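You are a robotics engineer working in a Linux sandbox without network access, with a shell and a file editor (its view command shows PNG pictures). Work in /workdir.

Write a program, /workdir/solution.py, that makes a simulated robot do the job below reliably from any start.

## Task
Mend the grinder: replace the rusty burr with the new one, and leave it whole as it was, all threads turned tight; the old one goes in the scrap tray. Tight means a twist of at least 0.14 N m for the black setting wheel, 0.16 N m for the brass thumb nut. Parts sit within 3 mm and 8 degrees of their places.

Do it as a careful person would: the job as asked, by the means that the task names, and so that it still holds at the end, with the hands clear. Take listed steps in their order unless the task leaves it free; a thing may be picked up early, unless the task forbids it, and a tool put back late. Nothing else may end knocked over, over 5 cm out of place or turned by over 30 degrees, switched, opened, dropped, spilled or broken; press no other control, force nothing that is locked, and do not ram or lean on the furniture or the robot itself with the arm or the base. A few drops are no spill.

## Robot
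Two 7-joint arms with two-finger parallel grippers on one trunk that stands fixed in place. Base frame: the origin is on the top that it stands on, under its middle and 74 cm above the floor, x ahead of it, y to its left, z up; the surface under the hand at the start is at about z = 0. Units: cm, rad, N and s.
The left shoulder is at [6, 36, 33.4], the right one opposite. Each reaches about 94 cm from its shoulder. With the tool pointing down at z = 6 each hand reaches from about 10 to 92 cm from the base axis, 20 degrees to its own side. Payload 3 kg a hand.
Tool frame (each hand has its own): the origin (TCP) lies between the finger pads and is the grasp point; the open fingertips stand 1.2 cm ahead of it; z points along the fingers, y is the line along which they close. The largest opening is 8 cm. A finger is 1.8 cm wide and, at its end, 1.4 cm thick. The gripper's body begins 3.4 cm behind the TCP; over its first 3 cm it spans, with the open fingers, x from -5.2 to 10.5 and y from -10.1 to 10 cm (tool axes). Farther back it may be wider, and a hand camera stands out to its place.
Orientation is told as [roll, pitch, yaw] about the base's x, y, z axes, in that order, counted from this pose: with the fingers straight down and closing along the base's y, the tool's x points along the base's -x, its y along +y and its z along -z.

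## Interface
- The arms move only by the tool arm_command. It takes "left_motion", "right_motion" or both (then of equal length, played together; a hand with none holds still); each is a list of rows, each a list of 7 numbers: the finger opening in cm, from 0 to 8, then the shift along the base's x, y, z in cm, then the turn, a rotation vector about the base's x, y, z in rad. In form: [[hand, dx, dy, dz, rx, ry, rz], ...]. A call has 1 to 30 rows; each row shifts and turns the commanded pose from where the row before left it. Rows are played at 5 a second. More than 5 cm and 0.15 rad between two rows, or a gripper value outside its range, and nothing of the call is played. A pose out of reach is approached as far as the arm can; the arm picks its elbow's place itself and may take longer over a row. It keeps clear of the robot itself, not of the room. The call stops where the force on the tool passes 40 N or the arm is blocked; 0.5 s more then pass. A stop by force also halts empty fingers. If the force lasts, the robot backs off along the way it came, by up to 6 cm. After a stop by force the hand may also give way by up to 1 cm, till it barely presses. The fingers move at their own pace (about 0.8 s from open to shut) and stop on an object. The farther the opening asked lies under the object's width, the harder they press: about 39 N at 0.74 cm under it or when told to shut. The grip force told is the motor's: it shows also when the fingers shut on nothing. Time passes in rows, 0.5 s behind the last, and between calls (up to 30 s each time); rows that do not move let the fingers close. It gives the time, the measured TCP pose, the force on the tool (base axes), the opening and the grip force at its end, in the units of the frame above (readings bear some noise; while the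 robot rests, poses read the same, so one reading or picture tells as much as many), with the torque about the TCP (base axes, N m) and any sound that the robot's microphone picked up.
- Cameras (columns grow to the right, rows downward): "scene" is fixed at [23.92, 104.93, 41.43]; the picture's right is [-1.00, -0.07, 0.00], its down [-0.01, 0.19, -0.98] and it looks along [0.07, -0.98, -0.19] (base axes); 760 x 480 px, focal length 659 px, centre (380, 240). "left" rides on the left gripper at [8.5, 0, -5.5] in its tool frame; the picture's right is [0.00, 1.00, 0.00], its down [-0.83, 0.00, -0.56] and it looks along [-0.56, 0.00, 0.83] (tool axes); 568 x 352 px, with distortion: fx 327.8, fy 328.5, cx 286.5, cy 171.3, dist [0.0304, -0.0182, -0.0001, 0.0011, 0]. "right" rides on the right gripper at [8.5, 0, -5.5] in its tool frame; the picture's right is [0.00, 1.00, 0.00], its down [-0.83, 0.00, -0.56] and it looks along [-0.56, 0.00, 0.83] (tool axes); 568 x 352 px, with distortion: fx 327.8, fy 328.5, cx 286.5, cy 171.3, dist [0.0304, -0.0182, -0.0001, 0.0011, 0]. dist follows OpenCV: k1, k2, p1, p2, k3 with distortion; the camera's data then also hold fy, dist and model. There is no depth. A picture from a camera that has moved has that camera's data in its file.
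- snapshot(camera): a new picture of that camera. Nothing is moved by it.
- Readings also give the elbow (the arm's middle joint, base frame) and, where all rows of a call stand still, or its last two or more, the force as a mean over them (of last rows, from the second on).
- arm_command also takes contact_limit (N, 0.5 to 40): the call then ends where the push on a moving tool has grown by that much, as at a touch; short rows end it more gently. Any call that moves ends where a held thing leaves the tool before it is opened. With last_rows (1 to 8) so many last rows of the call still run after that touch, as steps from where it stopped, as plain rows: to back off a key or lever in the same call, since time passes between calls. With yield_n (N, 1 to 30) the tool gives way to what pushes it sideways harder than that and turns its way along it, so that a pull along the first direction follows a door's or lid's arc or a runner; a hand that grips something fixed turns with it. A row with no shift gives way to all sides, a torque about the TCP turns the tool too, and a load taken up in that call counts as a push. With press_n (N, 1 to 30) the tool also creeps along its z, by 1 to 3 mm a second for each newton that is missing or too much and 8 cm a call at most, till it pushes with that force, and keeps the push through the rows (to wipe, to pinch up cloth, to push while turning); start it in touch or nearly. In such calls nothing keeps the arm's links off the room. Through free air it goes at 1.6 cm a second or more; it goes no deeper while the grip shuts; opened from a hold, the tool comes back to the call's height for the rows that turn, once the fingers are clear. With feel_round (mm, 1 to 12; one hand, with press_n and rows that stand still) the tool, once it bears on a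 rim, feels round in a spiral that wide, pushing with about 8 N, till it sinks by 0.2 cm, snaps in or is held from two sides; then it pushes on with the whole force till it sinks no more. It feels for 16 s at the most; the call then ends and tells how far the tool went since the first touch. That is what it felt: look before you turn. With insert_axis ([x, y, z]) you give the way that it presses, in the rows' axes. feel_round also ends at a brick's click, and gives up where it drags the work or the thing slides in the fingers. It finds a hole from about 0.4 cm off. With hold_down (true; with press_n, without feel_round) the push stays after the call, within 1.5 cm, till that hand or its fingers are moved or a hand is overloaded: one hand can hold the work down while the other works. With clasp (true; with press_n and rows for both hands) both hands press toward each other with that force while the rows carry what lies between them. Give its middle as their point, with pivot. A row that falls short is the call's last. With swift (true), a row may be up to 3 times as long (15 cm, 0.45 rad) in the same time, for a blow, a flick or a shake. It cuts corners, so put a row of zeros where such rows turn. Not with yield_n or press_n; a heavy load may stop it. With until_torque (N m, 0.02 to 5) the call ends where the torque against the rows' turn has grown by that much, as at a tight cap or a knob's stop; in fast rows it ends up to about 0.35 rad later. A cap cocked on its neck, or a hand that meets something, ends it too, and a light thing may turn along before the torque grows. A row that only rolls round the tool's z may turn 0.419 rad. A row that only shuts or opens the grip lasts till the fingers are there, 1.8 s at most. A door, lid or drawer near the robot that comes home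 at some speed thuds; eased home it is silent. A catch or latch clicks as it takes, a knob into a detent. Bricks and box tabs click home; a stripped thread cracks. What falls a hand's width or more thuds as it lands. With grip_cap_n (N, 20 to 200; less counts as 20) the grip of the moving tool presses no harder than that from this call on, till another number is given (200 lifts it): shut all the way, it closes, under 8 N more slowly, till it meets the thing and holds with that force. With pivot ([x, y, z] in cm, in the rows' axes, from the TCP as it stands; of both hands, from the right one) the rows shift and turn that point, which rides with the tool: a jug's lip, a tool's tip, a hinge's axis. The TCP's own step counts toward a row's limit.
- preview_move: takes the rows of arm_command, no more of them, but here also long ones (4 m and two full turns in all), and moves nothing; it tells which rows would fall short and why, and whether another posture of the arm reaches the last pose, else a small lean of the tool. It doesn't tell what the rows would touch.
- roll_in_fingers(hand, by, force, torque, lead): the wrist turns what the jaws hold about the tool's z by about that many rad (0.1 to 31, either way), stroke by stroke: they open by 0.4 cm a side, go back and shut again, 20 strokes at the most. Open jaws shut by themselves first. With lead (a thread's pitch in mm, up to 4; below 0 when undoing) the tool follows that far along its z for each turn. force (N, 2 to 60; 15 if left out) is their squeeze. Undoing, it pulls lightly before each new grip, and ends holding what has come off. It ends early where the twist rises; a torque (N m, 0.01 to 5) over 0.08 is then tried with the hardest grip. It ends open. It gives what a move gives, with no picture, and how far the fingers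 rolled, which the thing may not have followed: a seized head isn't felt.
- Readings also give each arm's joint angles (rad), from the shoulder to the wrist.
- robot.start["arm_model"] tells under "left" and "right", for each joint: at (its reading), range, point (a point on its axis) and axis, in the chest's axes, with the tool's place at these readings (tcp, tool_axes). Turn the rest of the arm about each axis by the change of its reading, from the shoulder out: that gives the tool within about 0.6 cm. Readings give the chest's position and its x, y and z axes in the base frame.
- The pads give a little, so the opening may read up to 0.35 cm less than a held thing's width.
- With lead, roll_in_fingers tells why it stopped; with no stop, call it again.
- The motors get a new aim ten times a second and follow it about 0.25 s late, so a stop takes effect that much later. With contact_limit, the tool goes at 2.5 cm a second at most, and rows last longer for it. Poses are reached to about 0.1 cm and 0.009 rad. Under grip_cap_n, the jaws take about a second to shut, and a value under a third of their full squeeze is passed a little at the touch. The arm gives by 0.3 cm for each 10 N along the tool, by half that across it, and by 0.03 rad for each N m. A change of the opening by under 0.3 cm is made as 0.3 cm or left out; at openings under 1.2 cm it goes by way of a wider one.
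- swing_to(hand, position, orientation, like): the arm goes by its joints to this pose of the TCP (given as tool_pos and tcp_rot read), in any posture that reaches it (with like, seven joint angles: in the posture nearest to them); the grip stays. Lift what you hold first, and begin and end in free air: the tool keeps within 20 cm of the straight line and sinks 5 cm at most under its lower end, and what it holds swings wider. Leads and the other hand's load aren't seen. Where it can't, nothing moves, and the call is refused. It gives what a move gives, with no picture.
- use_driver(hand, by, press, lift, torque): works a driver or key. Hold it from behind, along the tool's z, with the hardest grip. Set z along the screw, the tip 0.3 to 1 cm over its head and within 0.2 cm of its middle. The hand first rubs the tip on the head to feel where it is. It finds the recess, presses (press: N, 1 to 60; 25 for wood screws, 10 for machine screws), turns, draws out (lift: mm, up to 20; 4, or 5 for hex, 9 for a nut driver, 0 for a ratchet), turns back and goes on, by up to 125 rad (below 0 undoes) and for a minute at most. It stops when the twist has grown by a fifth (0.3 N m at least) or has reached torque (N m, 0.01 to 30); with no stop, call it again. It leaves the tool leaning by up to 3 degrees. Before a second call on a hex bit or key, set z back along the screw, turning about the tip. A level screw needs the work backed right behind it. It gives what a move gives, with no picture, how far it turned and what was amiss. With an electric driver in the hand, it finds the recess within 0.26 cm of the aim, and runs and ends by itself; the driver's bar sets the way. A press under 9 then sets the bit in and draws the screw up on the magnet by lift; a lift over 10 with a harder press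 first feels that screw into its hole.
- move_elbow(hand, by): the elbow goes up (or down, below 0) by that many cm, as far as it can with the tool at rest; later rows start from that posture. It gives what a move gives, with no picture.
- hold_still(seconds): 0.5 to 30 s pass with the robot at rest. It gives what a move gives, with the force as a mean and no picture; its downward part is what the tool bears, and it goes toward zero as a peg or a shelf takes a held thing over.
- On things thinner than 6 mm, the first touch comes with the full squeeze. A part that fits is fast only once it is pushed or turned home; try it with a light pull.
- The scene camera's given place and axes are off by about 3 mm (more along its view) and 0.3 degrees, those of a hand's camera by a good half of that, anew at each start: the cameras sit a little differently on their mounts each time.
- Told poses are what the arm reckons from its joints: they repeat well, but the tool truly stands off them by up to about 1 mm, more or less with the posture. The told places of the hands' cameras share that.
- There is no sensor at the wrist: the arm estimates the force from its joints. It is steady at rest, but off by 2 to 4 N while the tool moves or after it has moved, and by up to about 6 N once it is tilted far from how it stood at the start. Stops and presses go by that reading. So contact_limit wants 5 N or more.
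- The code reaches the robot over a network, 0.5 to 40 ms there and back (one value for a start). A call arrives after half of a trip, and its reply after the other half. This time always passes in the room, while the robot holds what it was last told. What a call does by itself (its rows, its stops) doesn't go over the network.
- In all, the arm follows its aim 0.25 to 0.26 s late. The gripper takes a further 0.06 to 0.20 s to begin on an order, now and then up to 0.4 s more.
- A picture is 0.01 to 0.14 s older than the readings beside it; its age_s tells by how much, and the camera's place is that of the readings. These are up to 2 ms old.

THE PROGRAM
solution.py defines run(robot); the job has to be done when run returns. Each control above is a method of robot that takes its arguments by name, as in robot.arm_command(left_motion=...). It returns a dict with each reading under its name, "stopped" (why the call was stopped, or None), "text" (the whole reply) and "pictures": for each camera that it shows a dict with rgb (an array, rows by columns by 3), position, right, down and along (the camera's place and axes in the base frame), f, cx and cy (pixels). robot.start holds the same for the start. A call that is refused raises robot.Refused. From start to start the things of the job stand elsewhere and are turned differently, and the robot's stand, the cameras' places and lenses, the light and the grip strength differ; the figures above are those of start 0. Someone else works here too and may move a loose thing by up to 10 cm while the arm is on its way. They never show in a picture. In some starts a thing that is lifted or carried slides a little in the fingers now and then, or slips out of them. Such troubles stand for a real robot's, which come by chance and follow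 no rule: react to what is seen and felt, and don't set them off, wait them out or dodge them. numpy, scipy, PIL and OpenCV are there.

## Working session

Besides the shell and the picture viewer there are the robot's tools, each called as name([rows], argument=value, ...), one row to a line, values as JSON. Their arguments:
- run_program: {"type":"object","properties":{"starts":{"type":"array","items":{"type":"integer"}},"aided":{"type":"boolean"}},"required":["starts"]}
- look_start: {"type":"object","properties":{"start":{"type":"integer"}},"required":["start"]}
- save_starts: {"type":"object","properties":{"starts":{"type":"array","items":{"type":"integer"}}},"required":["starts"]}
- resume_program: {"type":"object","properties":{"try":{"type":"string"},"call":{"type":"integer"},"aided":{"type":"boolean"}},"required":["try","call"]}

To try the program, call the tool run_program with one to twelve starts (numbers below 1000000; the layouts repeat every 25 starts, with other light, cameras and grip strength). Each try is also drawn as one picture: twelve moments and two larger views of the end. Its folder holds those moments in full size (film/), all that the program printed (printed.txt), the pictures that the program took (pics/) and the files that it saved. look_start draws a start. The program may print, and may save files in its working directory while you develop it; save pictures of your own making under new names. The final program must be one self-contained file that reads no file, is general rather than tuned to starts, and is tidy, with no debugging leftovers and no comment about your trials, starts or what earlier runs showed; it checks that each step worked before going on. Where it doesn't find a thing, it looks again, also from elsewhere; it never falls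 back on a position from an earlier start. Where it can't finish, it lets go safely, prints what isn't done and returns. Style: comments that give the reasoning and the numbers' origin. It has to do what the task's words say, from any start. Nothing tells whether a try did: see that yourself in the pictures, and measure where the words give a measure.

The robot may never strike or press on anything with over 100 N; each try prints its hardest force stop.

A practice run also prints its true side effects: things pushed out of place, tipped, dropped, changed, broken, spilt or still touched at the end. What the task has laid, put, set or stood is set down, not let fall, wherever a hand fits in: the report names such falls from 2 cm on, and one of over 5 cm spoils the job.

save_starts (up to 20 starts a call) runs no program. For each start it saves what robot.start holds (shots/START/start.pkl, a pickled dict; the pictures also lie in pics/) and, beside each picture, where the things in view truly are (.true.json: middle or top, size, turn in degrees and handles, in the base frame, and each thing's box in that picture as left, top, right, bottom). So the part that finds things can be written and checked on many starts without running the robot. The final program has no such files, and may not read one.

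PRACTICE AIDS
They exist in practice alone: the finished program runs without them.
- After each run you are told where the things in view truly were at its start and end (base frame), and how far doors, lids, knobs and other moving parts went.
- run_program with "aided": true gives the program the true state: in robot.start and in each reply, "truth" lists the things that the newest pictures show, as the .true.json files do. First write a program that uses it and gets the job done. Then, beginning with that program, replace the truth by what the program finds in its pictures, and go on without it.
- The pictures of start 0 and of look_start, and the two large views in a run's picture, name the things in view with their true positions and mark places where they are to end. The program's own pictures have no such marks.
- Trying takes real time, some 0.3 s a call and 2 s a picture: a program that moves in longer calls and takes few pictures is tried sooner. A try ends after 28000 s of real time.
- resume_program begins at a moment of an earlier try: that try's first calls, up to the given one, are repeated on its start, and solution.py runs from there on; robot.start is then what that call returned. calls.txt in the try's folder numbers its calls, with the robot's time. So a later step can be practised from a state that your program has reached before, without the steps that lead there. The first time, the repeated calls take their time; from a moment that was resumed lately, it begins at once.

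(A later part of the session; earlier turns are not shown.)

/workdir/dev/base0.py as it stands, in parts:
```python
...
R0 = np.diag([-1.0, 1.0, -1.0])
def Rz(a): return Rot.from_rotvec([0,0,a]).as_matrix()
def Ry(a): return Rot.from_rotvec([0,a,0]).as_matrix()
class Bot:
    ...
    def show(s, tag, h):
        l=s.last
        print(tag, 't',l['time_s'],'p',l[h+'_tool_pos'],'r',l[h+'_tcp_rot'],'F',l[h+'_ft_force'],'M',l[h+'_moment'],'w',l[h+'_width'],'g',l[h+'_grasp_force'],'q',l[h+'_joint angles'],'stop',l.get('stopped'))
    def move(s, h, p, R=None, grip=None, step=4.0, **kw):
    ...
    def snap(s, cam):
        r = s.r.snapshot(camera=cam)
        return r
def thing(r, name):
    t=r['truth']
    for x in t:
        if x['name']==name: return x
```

```bash
cd /workdir; ls -R runs/003_start0 | head -80; cat runs/003_start0/calls.txt | cut -c1-200; cut -c1-420 runs/003_start0/printed.txt | head -90
```

```text
runs/003_start0:
calls.txt
film
film.png
pics
printed.txt
solution.py

runs/003_start0/film:
00_0s.png
01_0s.png
02_5s.png
03_5s.png
04_5s.png
05_11s.png
06_11s.png
07_17s.png
08_17s.png
09_17s.png
10_20s.png
11_20s.png

runs/003_start0/pics:
000_left.json
000_left.png
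000_right.json
000_right.png
000_scene.json
000_scene.png
003_left.json
003_left.png
006_left.json
006_left.png
008_left.json
008_left.png
010_left.json
010_left.png
013_left.json
013_left.png
015_left.json
015_left.png
020_left.json
020_left.png
1 2.5 s arm_command
2 5.0 s arm_command
3 5.0 s snapshot
4 6.4 s arm_command
5 6.4 s snapshot
6 8.1 s arm_command
7 8.2 s snapshot
8 9.4 s arm_command
9 9.4 s snapshot
10 11.1 s arm_command
11 11.2 s snapshot
12 12.3 s arm_command
13 12.4 s snapshot
14 15.3 s arm_command
15 16.8 s arm_command
16 18.2 s arm_command
17 18.2 s snapshot
18 20.1 s arm_command
19 20.1 s preview_move
<class 'list'> [{'name': 'grinder body', 'centre': [27.8, 21.3, 8.3], 'size': [12.0, 12.0, 16.6], 'yaw': -150.0, 'tilt': 0, 'foot_top_z': [0.0, 16.6]}, {'name': 'new burr', 'centre': [52.1, 23.2, 1.9], 'size': [3.3, 3.3, 2.6], 'yaw': -162.0, 'tilt': 0, 'foot_top_z': [0.6, 3.2]}, {'name': 'brass hopper', 'centre': [27.8, 21.3, 10.0], 'size': [5.7, 5.7, 5.9], 'yaw': -150.0, 'tilt': 0, 'foot_top_z': [7.1, 13.0]}, {'name
1.9038033485412598 dict_keys(['stopped', 'text', 'time_s', 'left_tool_pos', 'left_tcp_rot', 'left_ft_force', 'left_moment', 'left_width', 'left_grasp_force', 'left_joint angles', 'left_elbow', 'right_tool_pos', 'right_tcp_rot', 'right_ft_force', 'right_moment', 'right_width', 'right_grasp_force', 'right_joint angles', 'right_elbow', "right joints allow a turn about the tool's z of", 'chest position', 'chest axes', 't
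time_s: 2.5
left_tool_pos: [42.93, 51.64, 37.65]
left_tcp_rot: [0.0, 0.0, 0.0]
left_ft_force: [1.1, 0.7, -1.7]
left_moment: [-0.04, 0.13, 0.09]
left_width: 8.02
left_grasp_force: 0.1
left_joint angles: [-0.403, -0.483, 0.002, 2.442, 0.0, 1.185, -0.401]
left_elbow: [-0.8, 33.09, 65.21]
right_tool_pos: [39.97, -25.03, 40.97]
right_tcp_rot: [0.002, 0.0, 0.002]
right_ft_force: [-0.2, 0.3, -0.4]
right_moment: [0.09, 0.04, -0.1]
right_width: 8.02
right_grasp_force: 0.1
right_joint angles: [0.518, -0.653, -0.166, 2.473, -0.103, 1.314, 0.41]
right_elbow: [-4.41, -43.51, 63.49]
right joints allow a turn about the tool's z of: [2.793, -5.061]
chest position: [0.01, 0.01, 33.4]
chest axes: [[1.0, -0.0001, 0.0], [0.0001, 1.0, 0.0], [0.0, 0.0, 1.0]]
m t 5.0 p [33.81, 21.33, 30.04] r [0.002, 0.0, 0.002] F [1.3, 1.7, -1.5] M [-0.09, 0.44, 0.12] w 8.02 g 0.1 q [-0.014, -0.81, 0.485, 2.798, 0.382, 1.122, 0.164] stop None
0.43231940269470215 dict_keys(['stopped', 'text', 'taken', 'truth', 'pictures']) taken
m t 6.4 p [27.86, 21.29, 20.93] r [0.002, -0.002, 0.0] F [1.7, 2.9, -1.0] M [-0.24, 0.26, 0.1] w 8.02 g 0.0 q [-0.12, -1.058, 0.916, 3.032, 0.869, 1.126, -0.023] stop None
0.38138413429260254 dict_keys(['stopped', 'text', 'taken', 'truth', 'pictures']) taken
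m t 8.1 p [33.81, 21.38, 30.08] r [-0.003, 0.005, -0.805] F [0.2, 1.3, -2.2] M [-0.11, 0.11, 0.06] w 8.02 g 0.1 q [-0.19, -0.883, 0.641, 2.78, 0.522, 1.194, -0.764] stop None
0.4080474376678467 dict_keys(['stopped', 'text', 'taken', 'truth', 'pictures']) taken
m t 9.4 p [27.76, 21.27, 20.95] r [0.002, -0.005, -0.801] F [1.2, 1.1, -1.2] M [-0.19, 0.21, -0.03] w 8.02 g 0.1 q [-0.113, -1.061, 0.911, 3.035, 0.873, 1.124, -0.822] stop None
0.41843152046203613 dict_keys(['stopped', 'text', 'taken', 'truth', 'pictures']) taken
m t 11.1 p [33.9, 21.33, 30.02] r [-0.004, 0.002, -1.569] F [-0.8, 2.3, -2.5] M [-0.29, 0.06, 0.0] w 8.02 g 0.1 q [-0.197, -0.887, 0.649, 2.78, 0.527, 1.192, -1.534] stop None
0.4990243911743164 dict_keys(['stopped', 'text', 'taken', 'truth', 'pictures']) taken
m t 12.3 p [27.73, 21.27, 20.96] r [0.0, 0.005, -1.565] F [0.6, -0.4, -1.8] M [0.03, 0.13, 0.11] w 8.02 g 0.0 q [-0.115, -1.061, 0.915, 3.032, 0.866, 1.129, -1.583] stop None
0.3570683002471924 dict_keys(['stopped', 'text', 'taken', 'truth', 'pictures']) taken
m t 16.8 p [52.1, 23.13, 20.06] r [-0.006, 0.0, -0.703] F [-1.6, 1.2, -2.1] M [-0.12, -0.03, 0.11] w 8.02 g 0.0 q [-1.316, -0.616, 1.573, 2.393, 0.808, 0.934, -1.004] stop None
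m t 18.2 p [52.07, 23.25, 5.96] r [0.002, -0.003, -0.7] F [0.8, 0.9, -1.4] M [-0.1, 0.08, 0.08] w 8.02 g 0.1 q [-1.719, -0.74, 2.11, 2.361, 1.133, 0.691, -1.192] stop None
m t 20.1 p [52.09, 23.16, 29.98] r [0.002, -0.005, -0.7] F [0.0, 1.9, -2.5] M [-0.03, 0.15, 0.1] w 8.02 g 0.0 q [-1.114, -0.646, 1.258, 2.309, 0.679, 1.154, -0.939] stop None
{'stopped': None, 'text': 'left hand would fall short: row 1 (row 1: the arm is stretched; short by 18.7 cm and 0.0 rad; no clear posture reaches the last pose from here)', 'left hand would fall short': 'row 1 (row 1: the arm is stretched; short by 18.7 cm and 0.0 rad; no clear posture reaches the last pose from here)', 'truth': [{'name': 'grinder body', 'centre': [27.8, 21.3, 8.3], 'size': [12.0, 12.0, 16.6], 'yaw':
```

```bash
cd /workdir; cat > dev/mont.py <<'EOF'
import sys
from PIL import Image
def mont(files,out,cols=2,scale=1.0,crop=None):
    ims=[Image.open(f).convert('RGB') for f in files]
    if crop: ims=[i.crop(crop) for i in ims]
    ims=[i.resize((int(i.width*scale),int(i.height*scale)),Image.LANCZOS) for i in ims]
    w=max(i.width for i in ims);h=max(i.height for i in ims)
    rows=(len(ims)+cols-1)//cols
    M=Image.new('RGB',(w*cols,h*rows))
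    for k,i in enumerate(ims): M.paste(i,((k%cols)*w,(k//cols)*h))
    M.save(out)
if __name__=='__main__':
    out,cols,scale=sys.argv[1],int(sys.argv[2]),float(sys.argv[3])
    fs=sys.argv[4:]; crop=None
    if ',' in fs[0]: crop=tuple(map(int,fs[0].split(','))); fs=fs[1:]
    mont(fs,out,cols,scale,crop)
EOF
P=runs/003_start0/pics; python3 dev/mont.py v/a.png 2 1.4 $P/003_left.png $P/006_left.png $P/010_left.png $P/013_left.png $P/015_left.png $P/020_left.png; cat $P/006_left.json
```

```text
{"position": [19.34, 21.24, 26.29], "right": [0.002, 1.0, 0.0019], "down": [0.8262, -0.0028, 0.5634], "along": [0.5635, 0.0005, -0.8262], "f": 327.8, "cx": 286.5, "cy": 171.3, "fy": 328.5, "dist": [0.0304, -0.0182, -0.0001, 0.0011, 0], "model": "radial", "age_s": 0.043}
```

View /workdir/v/a.png

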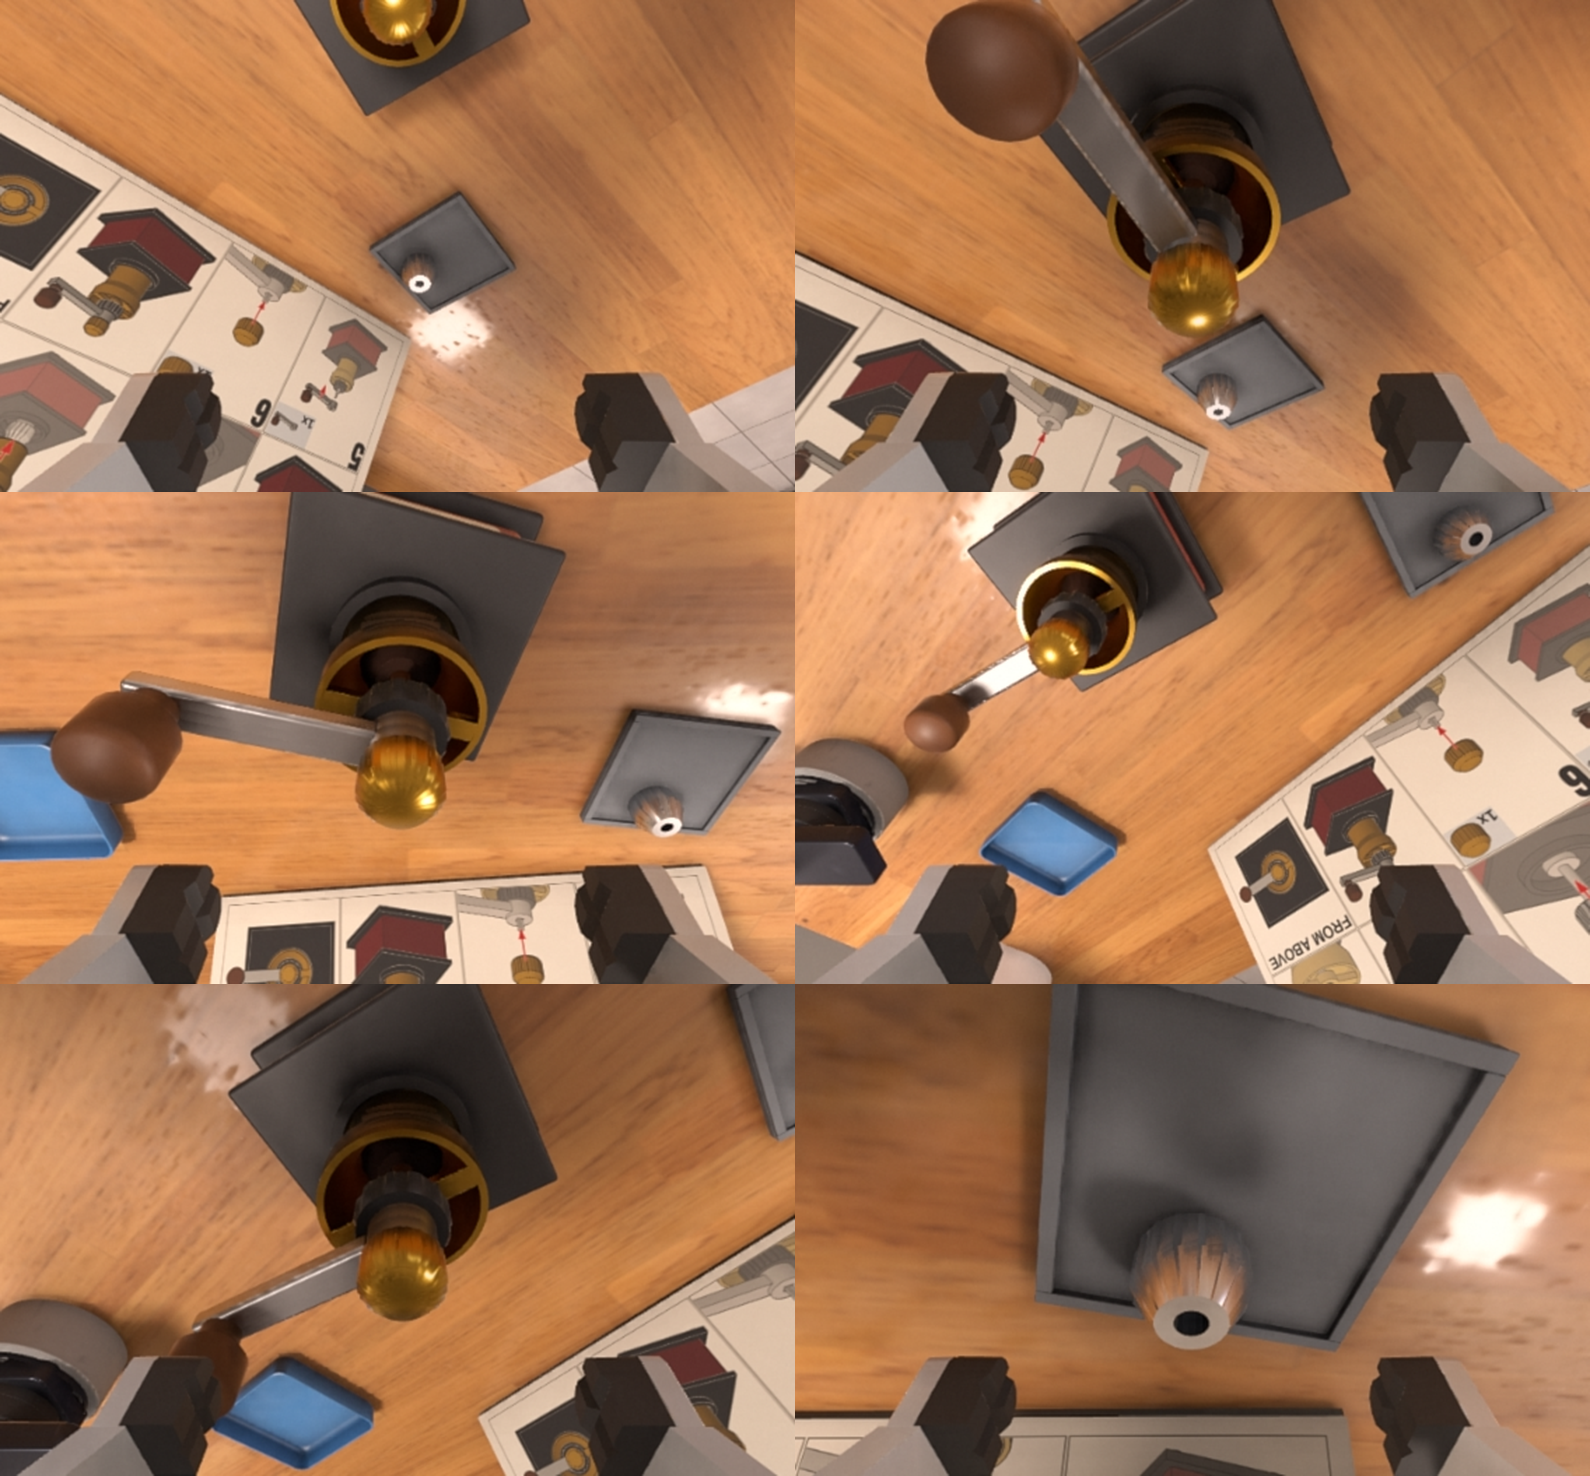

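```bash
cd /workdir; cat >> dev/base0.py <<'EOF'
def extra(r):
    std=('stopped','text','time_s','truth','pictures','chest position','chest axes')
    return {k:v for k,v in r.items() if k not in std and not k.startswith('left_') and not k.startswith('right_') and 'joints allow' not in k}
def tr(r,*names):
    for n in names:
        t=thing(r,n)
        if t: print('   T',n,t.get('centre'),'yaw',t.get('yaw'),'tilt',t.get('tilt'),t.get('foot_top_z'))
EOF
cat > dev/e2.py <<'EOF'
def run(robot):
    b=Bot(robot); h='right'
    g=np.array([27.8,21.3,0])
    b.move('left',[35,60,40])
    R=Rz(0.9)@R0
    b.move(h,[g[0],g[1],30],R); b.show('m',h)
    b.move(h,[g[0],g[1],20],R,grip=4); b.show('m',h); b.snap(h)
    b.move(h,[g[0],g[1],16.8],R,step=1); b.show('m',h); b.snap(h)
    for k in range(3):
        r=b.last=robot.roll_in_fingers(hand=h,by=-12,force=30,torque=0.6,lead=-1.25); b.show('roll',h); print(extra(r))
        r=b.snap(h); tr(r,'brass thumb nut','crank','grinder body')
        if b.last['right_grasp_force']>3: break
EOF
cat dev/base0.py dev/e2.py > solution.py
```

```text
(no output)
```

run_program(starts=[0], aided=true)

```text
start 0: the program ran to its end; ended at 185 s after 12 calls; force stops 0; side effects: none; picture: runs/004_start0/film.png
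truly, at the start (base frame, cm): grinder body middle [27.8, 21.3, 8.3], turned -150.0 degrees; new burr middle [52.1, 23.2, 1.9], turned -162.0 degrees; brass hopper middle [27.8, 21.3, 10.0], turned -150.0 degrees; crank middle [24.7, 19.5, 16.3], turned -150.0 degrees; black setting wheel middle [27.8, 21.3, 13.7], turned -150.0 degrees; brass thumb nut middle [27.8, 21.3, 16.4], turned -150.0 degrees; scrap top [18.2, -8.4, 0.4], turned -134.0 degrees; spice grinder leaflet middle [56.0, 0.4, 13.3], turned -130.0 degrees; coffee maker lid middle [78.6, -11.9, 39.9], turned to -0.0 degrees (shut 0.0, open 85.0); capsule coffee maker middle [73.5, -16.9, 28.5], turned 135.0 degrees; coffee maker water tank middle [66.6, -23.9, 27.7], turned 135.0 degrees; spares board middle [51.2, 25.5, 0.5], turned -144.0 degrees
truly, at the end (base frame, cm): grinder body middle [27.8, 21.3, 8.3], turned -150.0 degrees; new burr middle [52.1, 23.2, 1.9], turned -162.0 degrees; brass hopper middle [27.8, 21.3, 10.0], turned -150.0 degrees; crank middle [24.6, 19.4, 16.1], turned -150.0 degrees; black setting wheel middle [27.8, 21.3, 13.7], turned -150.0 degrees; brass thumb nut middle [27.8, 21.3, 16.9], turned 106.0 degrees; rusty burr middle [27.8, 21.3, 9.0], turned -150.0 degrees; scrap top [18.2, -8.4, 0.4], turned -134.0 degrees; spares board middle [51.2, 25.5, 0.5], turned -144.0 degrees; spice grinder leaflet middle [56.0, 0.4, 13.3], turned -130.0 degrees; scrap tray middle [18.2, -8.4, 1.1], turned -134.0 degrees
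truly, parts that move: coffee maker lid turns from 0 (shut) to 85 (open) degrees: -0 at the start, -0 to -0 on the way, -0 at the end
m t 3.8 p [27.78, 21.31, 30.03] r [-0.004, 0.002, 0.906] F [-0.1, -0.9, -0.1] M [0.14, 0.04, -0.09] w 8.02 g 0.0 q [0.911, 0.236, 0.319, 1.859, -0.089, 1.063, 0.361] stop None
m t 5.0 p [27.84, 21.33, 20.02] r [0.002, -0.002, 0.895] F [-0.7, -1.4, 0.0] M [0.06, 0.02, -0.22] w 3.99 g 0.1 q [0.92, 0.361, 0.305, 1.957, -0.141, 0.841, 0.405] stop None
m t 6.3 p [27.84, 21.2, 16.82] r [0.002, 0.0, 0.895] F [-0.2, -0.4, -0.3] M [0.02, -0.03, -0.02] w 3.99 g 0.0 q [0.925, 0.412, 0.295, 1.974, -0.166, 0.777, 0.421] stop None
roll t 59.3 p [27.88, 21.31, 17.04] r [0.01, -0.004, -2.81] F [0.2, 0.1, 0.5] M [-0.04, 0.11, -0.07] w 3.84 g 0.0 q [0.48, 0.546, 0.785, 1.941, -0.504, 0.873, -1.941] stop None
{'fingers rolled': -12.008, 'strokes': 5}
   T brass thumb nut [27.8, 21.3, 16.6] yaw 176.0 tilt 0 [15.7, 17.4]
   T crank [24.6, 19.4, 16.1] yaw -150.0 tilt 4 [13.8, 18.4]
   T grinder body [27.8, 21.3, 8.3] yaw -150.0 tilt 0 [0.0, 16.6]
roll t 120.8 p [27.78, 21.29, 17.3] r [0.018, 0.011, 2.914] F [-0.2, 0.2, 0.2] M [0.0, 0.02, -0.06] w 3.84 g 0.0 q [0.552, 0.51, 0.71, 1.941, -0.449, 0.867, -1.412] stop None
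{'fingers rolled': -12.008, 'strokes': 6}
   T brass thumb nut [27.8, 21.3, 16.7] yaw 141.0 tilt 0 [15.9, 17.6]
   T crank [24.6, 19.4, 16.1] yaw -150.0 tilt 4 [13.8, 18.4]
   T grinder body [27.8, 21.3, 8.3] yaw -150.0 tilt 0 [0.0, 16.6]
roll t 184.6 p [27.79, 21.3, 17.48] r [0.012, 0.025, 2.348] F [-0.6, -0.4, -0.1] M [0.13, -0.13, 0.0] w 3.84 g 0.1 q [0.635, 0.476, 0.618, 1.941, -0.382, 0.86, -0.888] stop None
{'fingers rolled': -12.008, 'strokes': 6}
   T brass thumb nut [27.8, 21.3, 16.9] yaw 106.0 tilt 0 [16.1, 17.8]
   T crank [24.6, 19.4, 16.1] yaw -150.0 tilt 4 [13.8, 18.4]
   T grinder body [27.8, 21.3, 8.3] yaw -150.0 tilt 0 [0.0, 16.6]
```

```bash
cd /workdir; P=runs/004_start0/pics; cat runs/004_start0/calls.txt;  python3 dev/mont.py v/a.png 2 1.4 $(ls $P/0*_right.png | tail -n +2 | head -4)
```

```text
1 1.9 s arm_command
2 3.8 s arm_command
3 5.0 s arm_command
4 5.0 s snapshot
5 6.3 s arm_command
6 6.3 s snapshot
7 59.3 s roll_in_fingers
8 59.3 s snapshot
9 120.8 s roll_in_fingers
10 120.8 s snapshot
11 184.6 s roll_in_fingers
12 184.6 s snapshot
```

View /workdir/v/a.png

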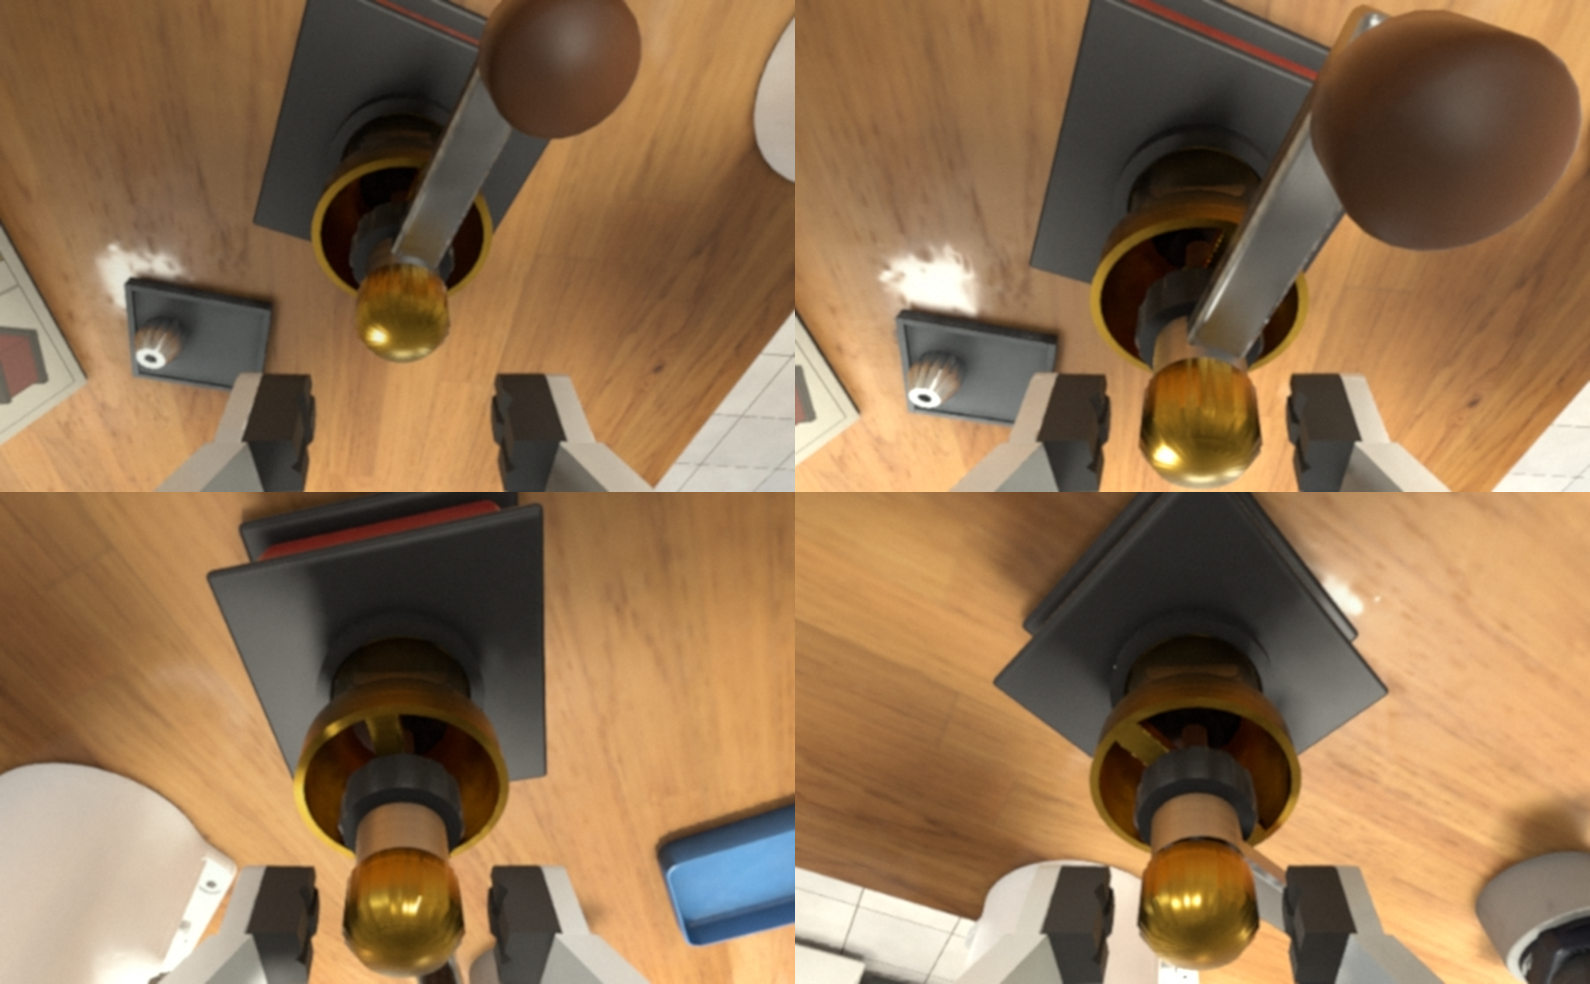

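```bash
cd /workdir; cat > dev/e3.py <<'EOF'
def run(robot):
    h='right'
    robot.start=robot.hold_still(seconds=0.5)
    b=Bot(robot)
    for k in range(3):
        t=time.time()
        r=b.last=robot.roll_in_fingers(hand=h,by=-31,force=15,lead=-0.8); b.show('roll',h); print(extra(r), time.time()-t)
        r=b.snap(h); tr(r,'brass thumb nut','crank','grinder body')
        if b.last['right_grasp_force']>3: break
EOF
cat dev/base0.py dev/e3.py > solution.py
```

```text
(no output)
```

resume_program(try="004_start0", call=11, aided=true)

```text
start 0: the program ran to its end; ended at 395 s after 7 calls; force stops 0; side effects: none; picture: runs/005_start0/film.png
truly, at the start (base frame, cm): grinder body middle [27.8, 21.3, 8.3], turned -150.0 degrees; new burr middle [52.1, 23.2, 1.9], turned -162.0 degrees; brass hopper middle [27.8, 21.3, 10.0], turned -150.0 degrees; crank middle [24.7, 19.5, 16.3], turned -150.0 degrees; black setting wheel middle [27.8, 21.3, 13.7], turned -150.0 degrees; brass thumb nut middle [27.8, 21.3, 16.4], turned -150.0 degrees; scrap top [18.2, -8.4, 0.4], turned -134.0 degrees; spice grinder leaflet middle [56.0, 0.4, 13.3], turned -130.0 degrees; coffee maker lid middle [78.6, -11.9, 39.9], turned to -0.0 degrees (shut 0.0, open 85.0); capsule coffee maker middle [73.5, -16.9, 28.5], turned 135.0 degrees; coffee maker water tank middle [66.6, -23.9, 27.7], turned 135.0 degrees; spares board middle [51.2, 25.5, 0.5], turned -144.0 degrees
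truly, at the end (base frame, cm): grinder body middle [27.8, 21.3, 8.3], turned -150.0 degrees; new burr middle [52.1, 23.2, 1.9], turned -162.0 degrees; brass hopper middle [27.8, 21.3, 10.0], turned -150.0 degrees; crank middle [24.6, 19.4, 16.1], turned -150.0 degrees; black setting wheel middle [27.8, 21.3, 13.7], turned -150.0 degrees; brass thumb nut middle [27.8, 21.3, 16.9], turned -46.0 degrees; rusty burr middle [27.8, 21.3, 9.0], turned -150.0 degrees; scrap top [18.2, -8.4, 0.4], turned -134.0 degrees; spares board middle [51.2, 25.5, 0.5], turned -144.0 degrees; spice grinder leaflet middle [56.0, 0.4, 13.3], turned -130.0 degrees; scrap tray middle [18.2, -8.4, 1.1], turned -134.0 degrees
truly, parts that move: coffee maker lid turns from 0 (shut) to 85 (open) degrees: -0 at the start, -0 to -0 on the way, -0 at the end
roll t 254.7 p [27.81, 21.29, 17.75] r [-0.012, 0.016, 1.098] F [0.6, 0.8, 0.3] M [-0.03, 0.07, -0.22] w 3.84 g 0.1 q [0.806, 0.426, 0.429, 1.95, -0.248, 0.834, 0.274] stop None
{'fingers rolled': -8.203, 'strokes': 8} 113.90674328804016
   T brass thumb nut [27.8, 21.3, 16.9] yaw -49.0 tilt 0 [16.1, 17.8]
   T crank [24.6, 19.4, 16.1] yaw -150.0 tilt 4 [13.8, 18.4]
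   T grinder body [27.8, 21.3, 8.3] yaw -150.0 tilt 0 [0.0, 16.6]
roll t 327.6 p [27.95, 20.89, 18.54] r [0.007, -0.014, -1.197] F [0.6, -0.4, -1.0] M [0.1, 0.16, 0.02] w 3.8 g 0.1 q [0.236, 0.695, 1.089, 1.929, -0.757, 1.004, -3.403] stop None
{'fingers rolled': -16.598, 'strokes': 7} 120.21523380279541
   T brass thumb nut [27.8, 21.3, 16.9] yaw -46.0 tilt 0 [16.1, 17.8]
   T crank [24.6, 19.4, 16.1] yaw -150.0 tilt 4 [13.8, 18.4]
   T grinder body [27.8, 21.3, 8.3] yaw -150.0 tilt 0 [0.0, 16.6]
roll t 395.4 p [27.79, 21.27, 18.87] r [0.007, -0.011, -1.196] F [-0.2, 0.1, -0.2] M [0.02, -0.04, -0.11] w 3.8 g 0.0 q [0.243, 0.693, 1.089, 1.918, -0.749, 1.007, -3.409] stop None
{'fingers rolled': -12.584, 'strokes': 6} 92.50184679031372
   T brass thumb nut [27.8, 21.3, 16.9] yaw -46.0 tilt 0 [16.1, 17.8]
   T crank [24.6, 19.4, 16.1] yaw -150.0 tilt 4 [13.8, 18.4]
   T grinder body [27.8, 21.3, 8.3] yaw -150.0 tilt 0 [0.0, 16.6]
```

```bash
cd /workdir; ls runs; P=runs/005_start0/pics; ls $P; cat runs/005_start0/calls.txt;  python3 dev/mont.py v/a.png 2 1.4 $(ls $P/0*_right.png | tail -n 3)
```

```text
003_start0
004_start0
005_start0
020_right.json
020_right.png
023_right.json
023_right.png
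026_right.json
026_right.png
1 1.9 s arm_command
2 3.8 s arm_command
3 5.0 s arm_command
4 5.0 s snapshot
5 6.3 s arm_command
6 6.3 s snapshot
7 59.3 s roll_in_fingers
8 59.3 s snapshot
9 120.8 s roll_in_fingers
10 120.8 s snapshot
11 184.6 s roll_in_fingers
12 185.6 s hold_still
13 254.7 s roll_in_fingers
14 254.7 s snapshot
15 327.6 s roll_in_fingers
16 327.7 s snapshot
17 395.4 s roll_in_fingers
18 395.4 s snapshot
```

View /workdir/v/a.png

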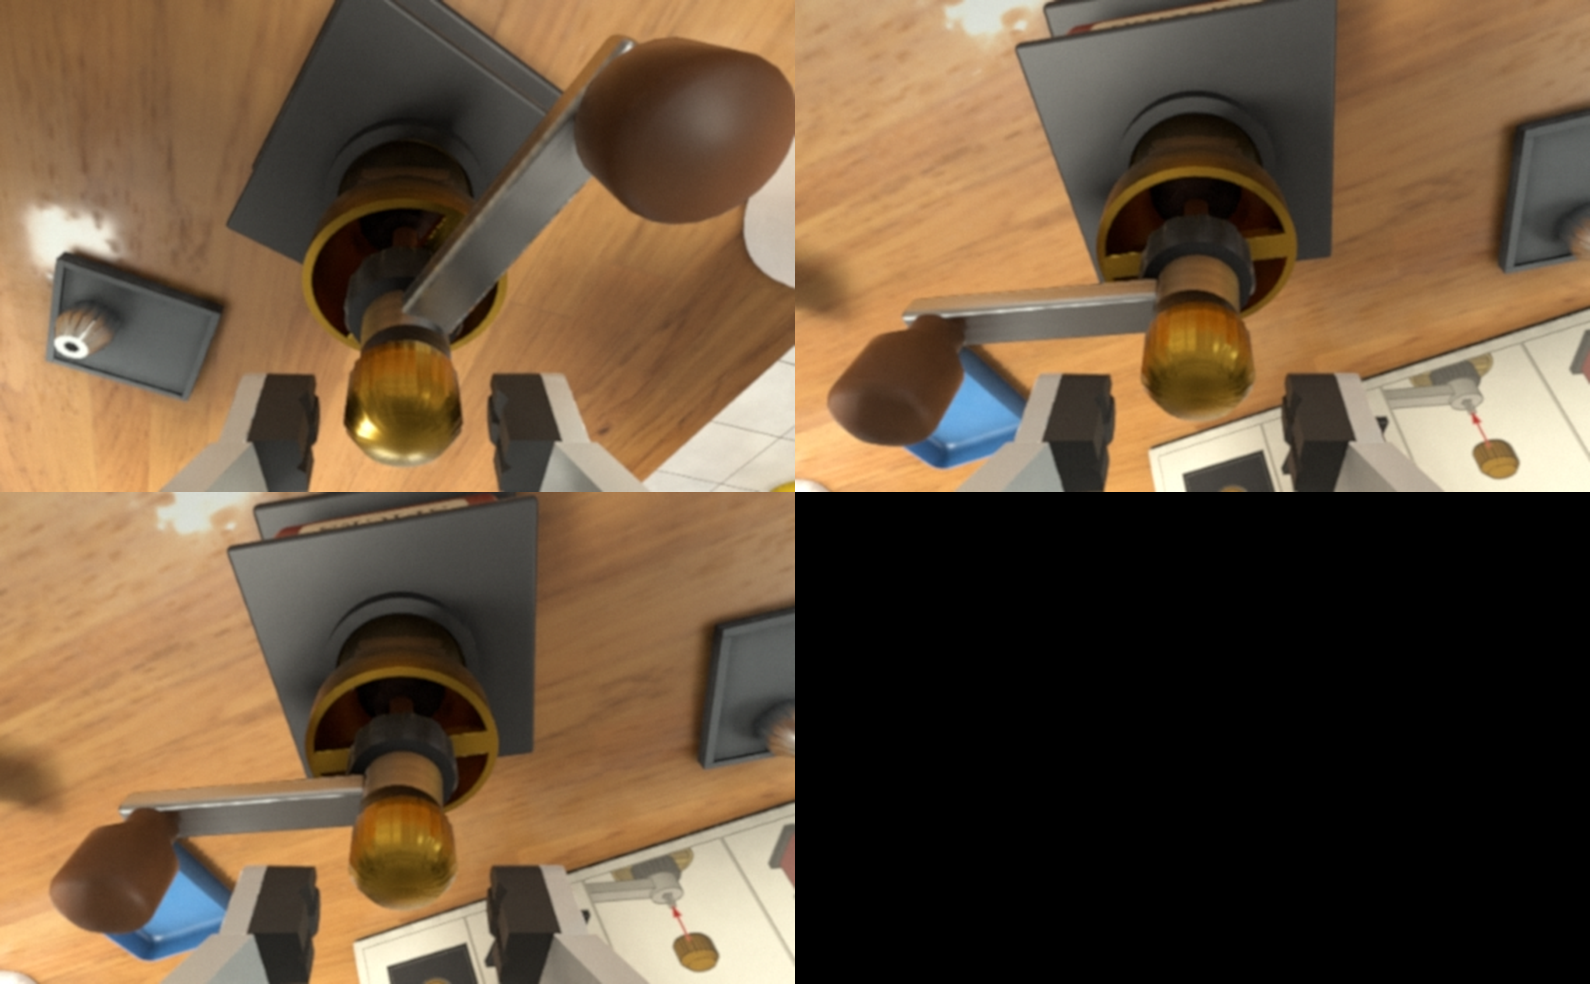

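```bash
cd /workdir; cat > dev/e4.py <<'EOF'
def run(robot):
    b=Bot(robot); h='right'
    g=np.array([27.8,21.3,0])
    Ro=Rz(-np.pi/2)@Ry(-0.85)@R0
    b.move('left',[30,52,32],Ro); b.move('left',[27.8,36,20.5],Ro); b.show('obs','left')
    b.snap('left')
    b.move('left',[27.8,38,20.5],Ro)
    R=Rz(0.0)@R0
    b.move(h,[g[0],g[1],30],R); b.show('m',h)
    b.move(h,[g[0],g[1],20],R,grip=3.6); b.show('m',h)
    b.move(h,[g[0],g[1],16.8],R,step=1); b.show('m',h); b.snap('left')
    print(b.last["right joints allow a turn about the tool's z of"])
    n=10; a=0.418; dz=0.08*a/6.283
    for k in range(10):
        t=time.time()
        b.last=robot.arm_command(right_motion=[[0,0,0,0,0,0,0]],grip_cap_n=30); b.show('shut',h)
        b.last=robot.arm_command(right_motion=[[0,0,0,dz,0,0,a]]*n); b.show('turn',h)
        if k in (0,5,9):
            r=b.snap('left'); tr(r,'brass thumb nut','grinder body')
        b.last=robot.arm_command(right_motion=[[3.4,0,0,0,0,0,0]]+[[3.4,0,0,0,0,0,-a]]*n); b.show('back',h)
        print(time.time()-t)
EOF
cat dev/base0.py dev/e4.py > solution.py
```

```text
(no output)
```

run_program(starts=[0], aided=true)

```text
start 0: the program ran to its end; ended at 79 s after 41 calls; force stops 0; side effects: none; picture: runs/006_start0/film.png
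truly, at the start (base frame, cm): grinder body middle [27.8, 21.3, 8.3], turned -150.0 degrees; new burr middle [52.1, 23.2, 1.9], turned -162.0 degrees; brass hopper middle [27.8, 21.3, 10.0], turned -150.0 degrees; crank middle [24.7, 19.5, 16.3], turned -150.0 degrees; black setting wheel middle [27.8, 21.3, 13.7], turned -150.0 degrees; brass thumb nut middle [27.8, 21.3, 16.4], turned -150.0 degrees; scrap top [18.2, -8.4, 0.4], turned -134.0 degrees; spice grinder leaflet middle [56.0, 0.4, 13.3], turned -130.0 degrees; coffee maker lid middle [78.6, -11.9, 39.9], turned to -0.0 degrees (shut 0.0, open 85.0); capsule coffee maker middle [73.5, -16.9, 28.5], turned 135.0 degrees; coffee maker water tank middle [66.6, -23.9, 27.7], turned 135.0 degrees; spares board middle [51.2, 25.5, 0.5], turned -144.0 degrees
truly, at the end (base frame, cm): grinder body middle [27.8, 21.3, 8.3], turned -150.0 degrees; new burr middle [52.1, 23.2, 1.9], turned -162.0 degrees; brass hopper middle [27.8, 21.3, 10.0], turned -150.0 degrees; crank middle [24.6, 19.4, 16.1], turned -150.0 degrees; black setting wheel middle [27.8, 21.3, 13.7], turned -150.0 degrees; brass thumb nut middle [27.8, 21.3, 16.9], turned 88.0 degrees; rusty burr middle [27.8, 21.3, 9.0], turned -150.0 degrees; scrap top [18.2, -8.4, 0.4], turned -134.0 degrees; spares board middle [51.2, 25.5, 0.5], turned -144.0 degrees; spice grinder leaflet middle [56.0, 0.4, 13.3], turned -130.0 degrees; scrap tray middle [18.2, -8.4, 1.1], turned -134.0 degrees
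truly, parts that move: coffee maker lid turns from 0 (shut) to 85 (open) degrees: -0 at the start, -0 to -0 on the way, -0 at the end
21.32, 17.39] r [-0.004, 0.002, -0.007] F [-0.1, 0.6, -0.5] M [0.02, 0.05, -0.07] w 3.42 g 0.0 q [0.976, 0.4, 0.246, 1.969, -0.133, 0.791, 1.304] stop None
12.80254578590393
shut t 52.8 p [27.74, 21.3, 17.38] r [-0.003, 0.002, -0.005] F [0.5, 1.1, 0.3] M [-0.07, 0.09, -0.08] w 2.39 g 27.2 q [0.974, 0.4, 0.246, 1.969, -0.134, 0.792, 1.302] stop None
turn t 55.5 p [27.85, 21.36, 17.45] r [0.0, 0.0, -2.096] F [2.2, 1.0, -1.3] M [0.22, -0.02, -0.03] w 2.39 g 27.1 q [0.347, 0.623, 0.942, 1.934, -0.637, 0.916, -2.574] stop None
back t 58.6 p [27.72, 21.29, 17.45] r [-0.002, 0.0, -0.01] F [-0.6, 0.6, -1.3] M [-0.01, -0.08, -0.13] w 3.42 g 0.0 q [0.974, 0.398, 0.246, 1.969, -0.134, 0.792, 1.309] stop None
14.832652568817139
shut t 59.7 p [27.73, 21.27, 17.45] r [0.0, 0.0, 0.0] F [0.8, -0.6, 0.4] M [0.19, 0.1, -0.23] w 2.39 g 26.8 q [0.972, 0.398, 0.25, 1.97, -0.136, 0.789, 1.299] stop None
turn t 62.2 p [27.87, 21.36, 17.52] r [0.0, 0.003, -2.1] F [4.2, 0.4, 0.0] M [0.12, 0.26, -0.3] w 2.39 g 26.8 q [0.347, 0.618, 0.942, 1.937, -0.637, 0.911, -2.571] stop None
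back t 65.2 p [27.71, 21.3, 17.64] r [0.002, 0.002, -0.011] F [0.2, 0.7, 0.3] M [0.05, -0.13, -0.12] w 3.38 g 0.1 q [0.972, 0.394, 0.25, 1.97, -0.131, 0.791, 1.306] stop None
12.282847166061401
shut t 66.3 p [27.7, 21.28, 17.65] r [0.002, 0.002, -0.002] F [-2.5, -0.4, 0.3] M [0.03, 0.04, -0.09] w 2.39 g 26.9 q [0.969, 0.394, 0.251, 1.972, -0.133, 0.791, 1.299] stop None
turn t 68.8 p [27.88, 21.39, 17.72] r [-0.002, 0.003, -2.103] F [5.5, 3.4, 0.5] M [0.19, 0.0, -0.05] w 2.39 g 27.5 q [0.347, 0.614, 0.942, 1.936, -0.63, 0.915, -2.571] stop None
back t 72.1 p [27.74, 21.33, 17.7] r [0.0, 0.0, -0.011] F [0.9, -0.7, -0.9] M [-0.04, 0.15, -0.18] w 3.42 g 0.1 q [0.97, 0.394, 0.25, 1.967, -0.133, 0.796, 1.307] stop None
12.407593965530396
shut t 73.5 p [27.77, 21.29, 17.68] r [0.0, 0.002, -0.003] F [0.1, 0.1, -0.9] M [0.1, 0.09, -0.1] w 2.39 g 26.8 q [0.969, 0.394, 0.251, 1.969, -0.134, 0.794, 1.299] stop None
turn t 76.0 p [27.81, 21.32, 17.82] r [-0.003, 0.003, -2.099] F [1.3, 0.6, -0.5] M [-0.05, -0.07, -0.17] w 2.39 g 27.2 q [0.34, 0.613, 0.949, 1.939, -0.627, 0.913, -2.576] stop None
   T brass thumb nut [27.8, 21.3, 17.0] yaw 89.0 tilt 0 [16.2, 17.9]
   T grinder body [27.8, 21.3, 8.3] yaw -150.0 tilt 0 [0.0, 16.6]
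back t 79.0 p [27.76, 21.33, 17.81] r [0.004, 0.0, -0.011] F [-1.1, 0.0, -1.3] M [0.13, -0.03, -0.14] w 3.42 g 0.0 q [0.969, 0.393, 0.253, 1.97, -0.133, 0.791, 1.306] stop None
11.314728021621704
```

```bash
cd /workdir; P=runs/006_start0/pics; ls $P | grep png; cut -c1-150 runs/006_start0/printed.txt | head -32;  python3 dev/mont.py v/a.png 2 1.4 $(ls $P/0*_left.png | tail -n 5 | sed -n '1p;2p;4p;5p')
```

```text
000_left.png
000_right.png
000_scene.png
004_left.png
010_left.png
013_left.png
034_left.png
051_left.png
obs t 5.4 p [27.73, 36.02, 20.37] r [-0.003, -0.848, -1.566] F [-1.3, 1.6, -0.5] M [-0.13, 0.18, 0.38] w 8.02 g 0.1 q [-0.792, -0.593, 0.253, 3.033, 0
m t 8.1 p [27.81, 21.26, 29.99] r [-0.002, -0.002, 0.0] F [1.4, 0.1, 0.3] M [0.06, 0.22, -0.05] w 8.02 g 0.0 q [0.956, 0.229, 0.269, 1.864, -0.072, 1.
m t 9.2 p [27.87, 21.3, 20.03] r [0.003, 0.002, 0.0] F [0.2, 1.0, 0.1] M [-0.03, -0.04, -0.05] w 3.65 g 0.1 q [0.962, 0.356, 0.258, 1.958, -0.115, 0.8
m t 10.6 p [27.71, 21.3, 16.81] r [0.003, 0.003, 0.0] F [0.1, 0.7, 0.6] M [0.11, 0.04, -0.17] w 3.65 g 0.1 q [0.97, 0.408, 0.25, 1.974, -0.136, 0.773,
[0.873, -5.411]
shut t 11.9 p [27.71, 21.28, 16.8] r [0.003, 0.003, -0.002] F [0.2, 0.5, 0.8] M [0.15, 0.08, -0.18] w 2.39 g 26.6 q [0.97, 0.408, 0.25, 1.976, -0.134,
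turn t 14.4 p [27.87, 21.36, 16.88] r [0.002, 0.002, -2.098] F [2.4, 4.1, 0.2] M [0.01, -0.15, 0.0] w 2.39 g 26.6 q [0.361, 0.627, 0.927, 1.936, -0.64
   T brass thumb nut [27.8, 21.3, 16.5] yaw 89.0 tilt 0 [15.6, 17.3]
   T grinder body [27.8, 21.3, 8.3] yaw -150.0 tilt 0 [0.0, 16.6]
back t 17.8 p [27.76, 21.26, 16.9] r [0.002, -0.004, -0.007] F [0.5, 0.8, 0.6] M [0.28, 0.27, 0.02] w 3.42 g 0.1 q [0.99, 0.405, 0.229, 1.976, -0.131,
15.119278192520142
shut t 18.9 p [27.75, 21.29, 16.9] r [0.002, -0.004, -0.005] F [0.9, 0.3, 0.4] M [0.16, 0.27, -0.07] w 2.39 g 27.1 q [0.99, 0.405, 0.23, 1.976, -0.133
turn t 21.5 p [27.87, 21.36, 16.96] r [0.0, 0.002, -2.098] F [3.3, -0.3, 0.5] M [0.07, -0.1, -0.07] w 2.39 g 27.0 q [0.354, 0.628, 0.934, 1.936, -0.64
back t 24.4 p [27.75, 21.3, 16.99] r [0.002, 0.002, -0.012] F [0.6, 0.0, -0.3] M [0.11, -0.14, -0.06] w 3.42 g 0.1 q [0.984, 0.405, 0.236, 1.972, -0.1
12.366568088531494
shut t 25.7 p [27.72, 21.27, 16.98] r [0.0, 0.002, 0.0] F [0.1, -1.0, -0.7] M [0.19, -0.15, -0.02] w 2.39 g 26.2 q [0.981, 0.405, 0.237, 1.974, -0.131
turn t 28.2 p [27.86, 21.37, 17.03] r [0.001, 0.003, -2.098] F [3.3, 0.2, -0.7] M [0.01, -0.02, -0.12] w 2.39 g 27.3 q [0.353, 0.627, 0.935, 1.937, -0
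back t 31.6 p [27.74, 21.34, 17.06] r [-0.004, -0.003, -0.007] F [0.7, 0.2, -0.5] M [0.06, 0.14, -0.16] w 3.42 g 0.0 q [0.984, 0.405, 0.237, 1.97, -0.
13.960191488265991
shut t 32.9 p [27.74, 21.3, 17.05] r [-0.003, -0.004, -0.002] F [0.3, -0.4, -0.5] M [0.15, 0.12, -0.22] w 2.39 g 26.3 q [0.983, 0.405, 0.239, 1.97, -0
turn t 35.4 p [27.86, 21.35, 17.13] r [0.0, 0.005, -2.1] F [4.4, 1.2, 0.0] M [0.22, 0.18, -0.11] w 2.39 g 26.4 q [0.349, 0.627, 0.939, 1.937, -0.646, 
back t 38.4 p [27.75, 21.32, 17.19] r [-0.002, 0.002, -0.01] F [1.7, 1.0, -1.1] M [-0.06, 0.04, -0.21] w 3.42 g 0.1 q [0.979, 0.403, 0.241, 1.969, -0.
13.891032218933105
shut t 39.5 p [27.72, 21.28, 17.16] r [-0.002, 0.002, -0.002] F [1.3, 0.0, -0.2] M [0.0, 0.13, -0.01] w 2.39 g 27.0 q [0.976, 0.403, 0.244, 1.97, -0.1
turn t 42.0 p [27.87, 21.38, 17.22] r [0.0, 0.004, -2.102] F [4.3, -0.4, -0.5] M [0.09, 0.17, -0.11] w 2.39 g 27.3 q [0.349, 0.625, 0.939, 1.937, -0.6
back t 44.9 p [27.72, 21.33, 17.3] r [0.0, 0.0, -0.007] F [0.2, 0.3, -0.3] M [0.14, 0.24, -0.04] w 3.38 g 0.0 q [0.977, 0.4, 0.244, 1.97, -0.133, 0.78
12.56290316581726
shut t 46.0 p [27.73, 21.29, 17.29] r [0.0, 0.0, -0.005] F [0.6, -0.3, 0.6] M [0.11, 0.11, -0.09] w 2.39 g 27.4 q [0.976, 0.4, 0.244, 1.972, -0.133, 0
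turn t 48.6 p [27.86, 21.37, 17.38] r [-0.002, 0.002, -2.101] F [3.0, -0.1, 0.0] M [0.01, -0.06, -0.07] w 2.39 g 27.1 q [0.347, 0.623, 0.941, 1.936, -
   T brass thumb nut [27.8, 21.3, 16.8] yaw -151.0 tilt 0 [15.9, 17.6]
   T grinder body [27.8, 21.3, 8.3] yaw -150.0 tilt 0 [0.0, 16.6]
back t 51.7 p [27.75, 21.32, 17.39] r [-0.004, 0.002, -0.007] F [-0.1, 0.6, -0.5] M [0.02, 0.05, -0.07] w 3.42 g 0.0 q [0.976, 0.4, 0.246, 1.969, -0.1
```

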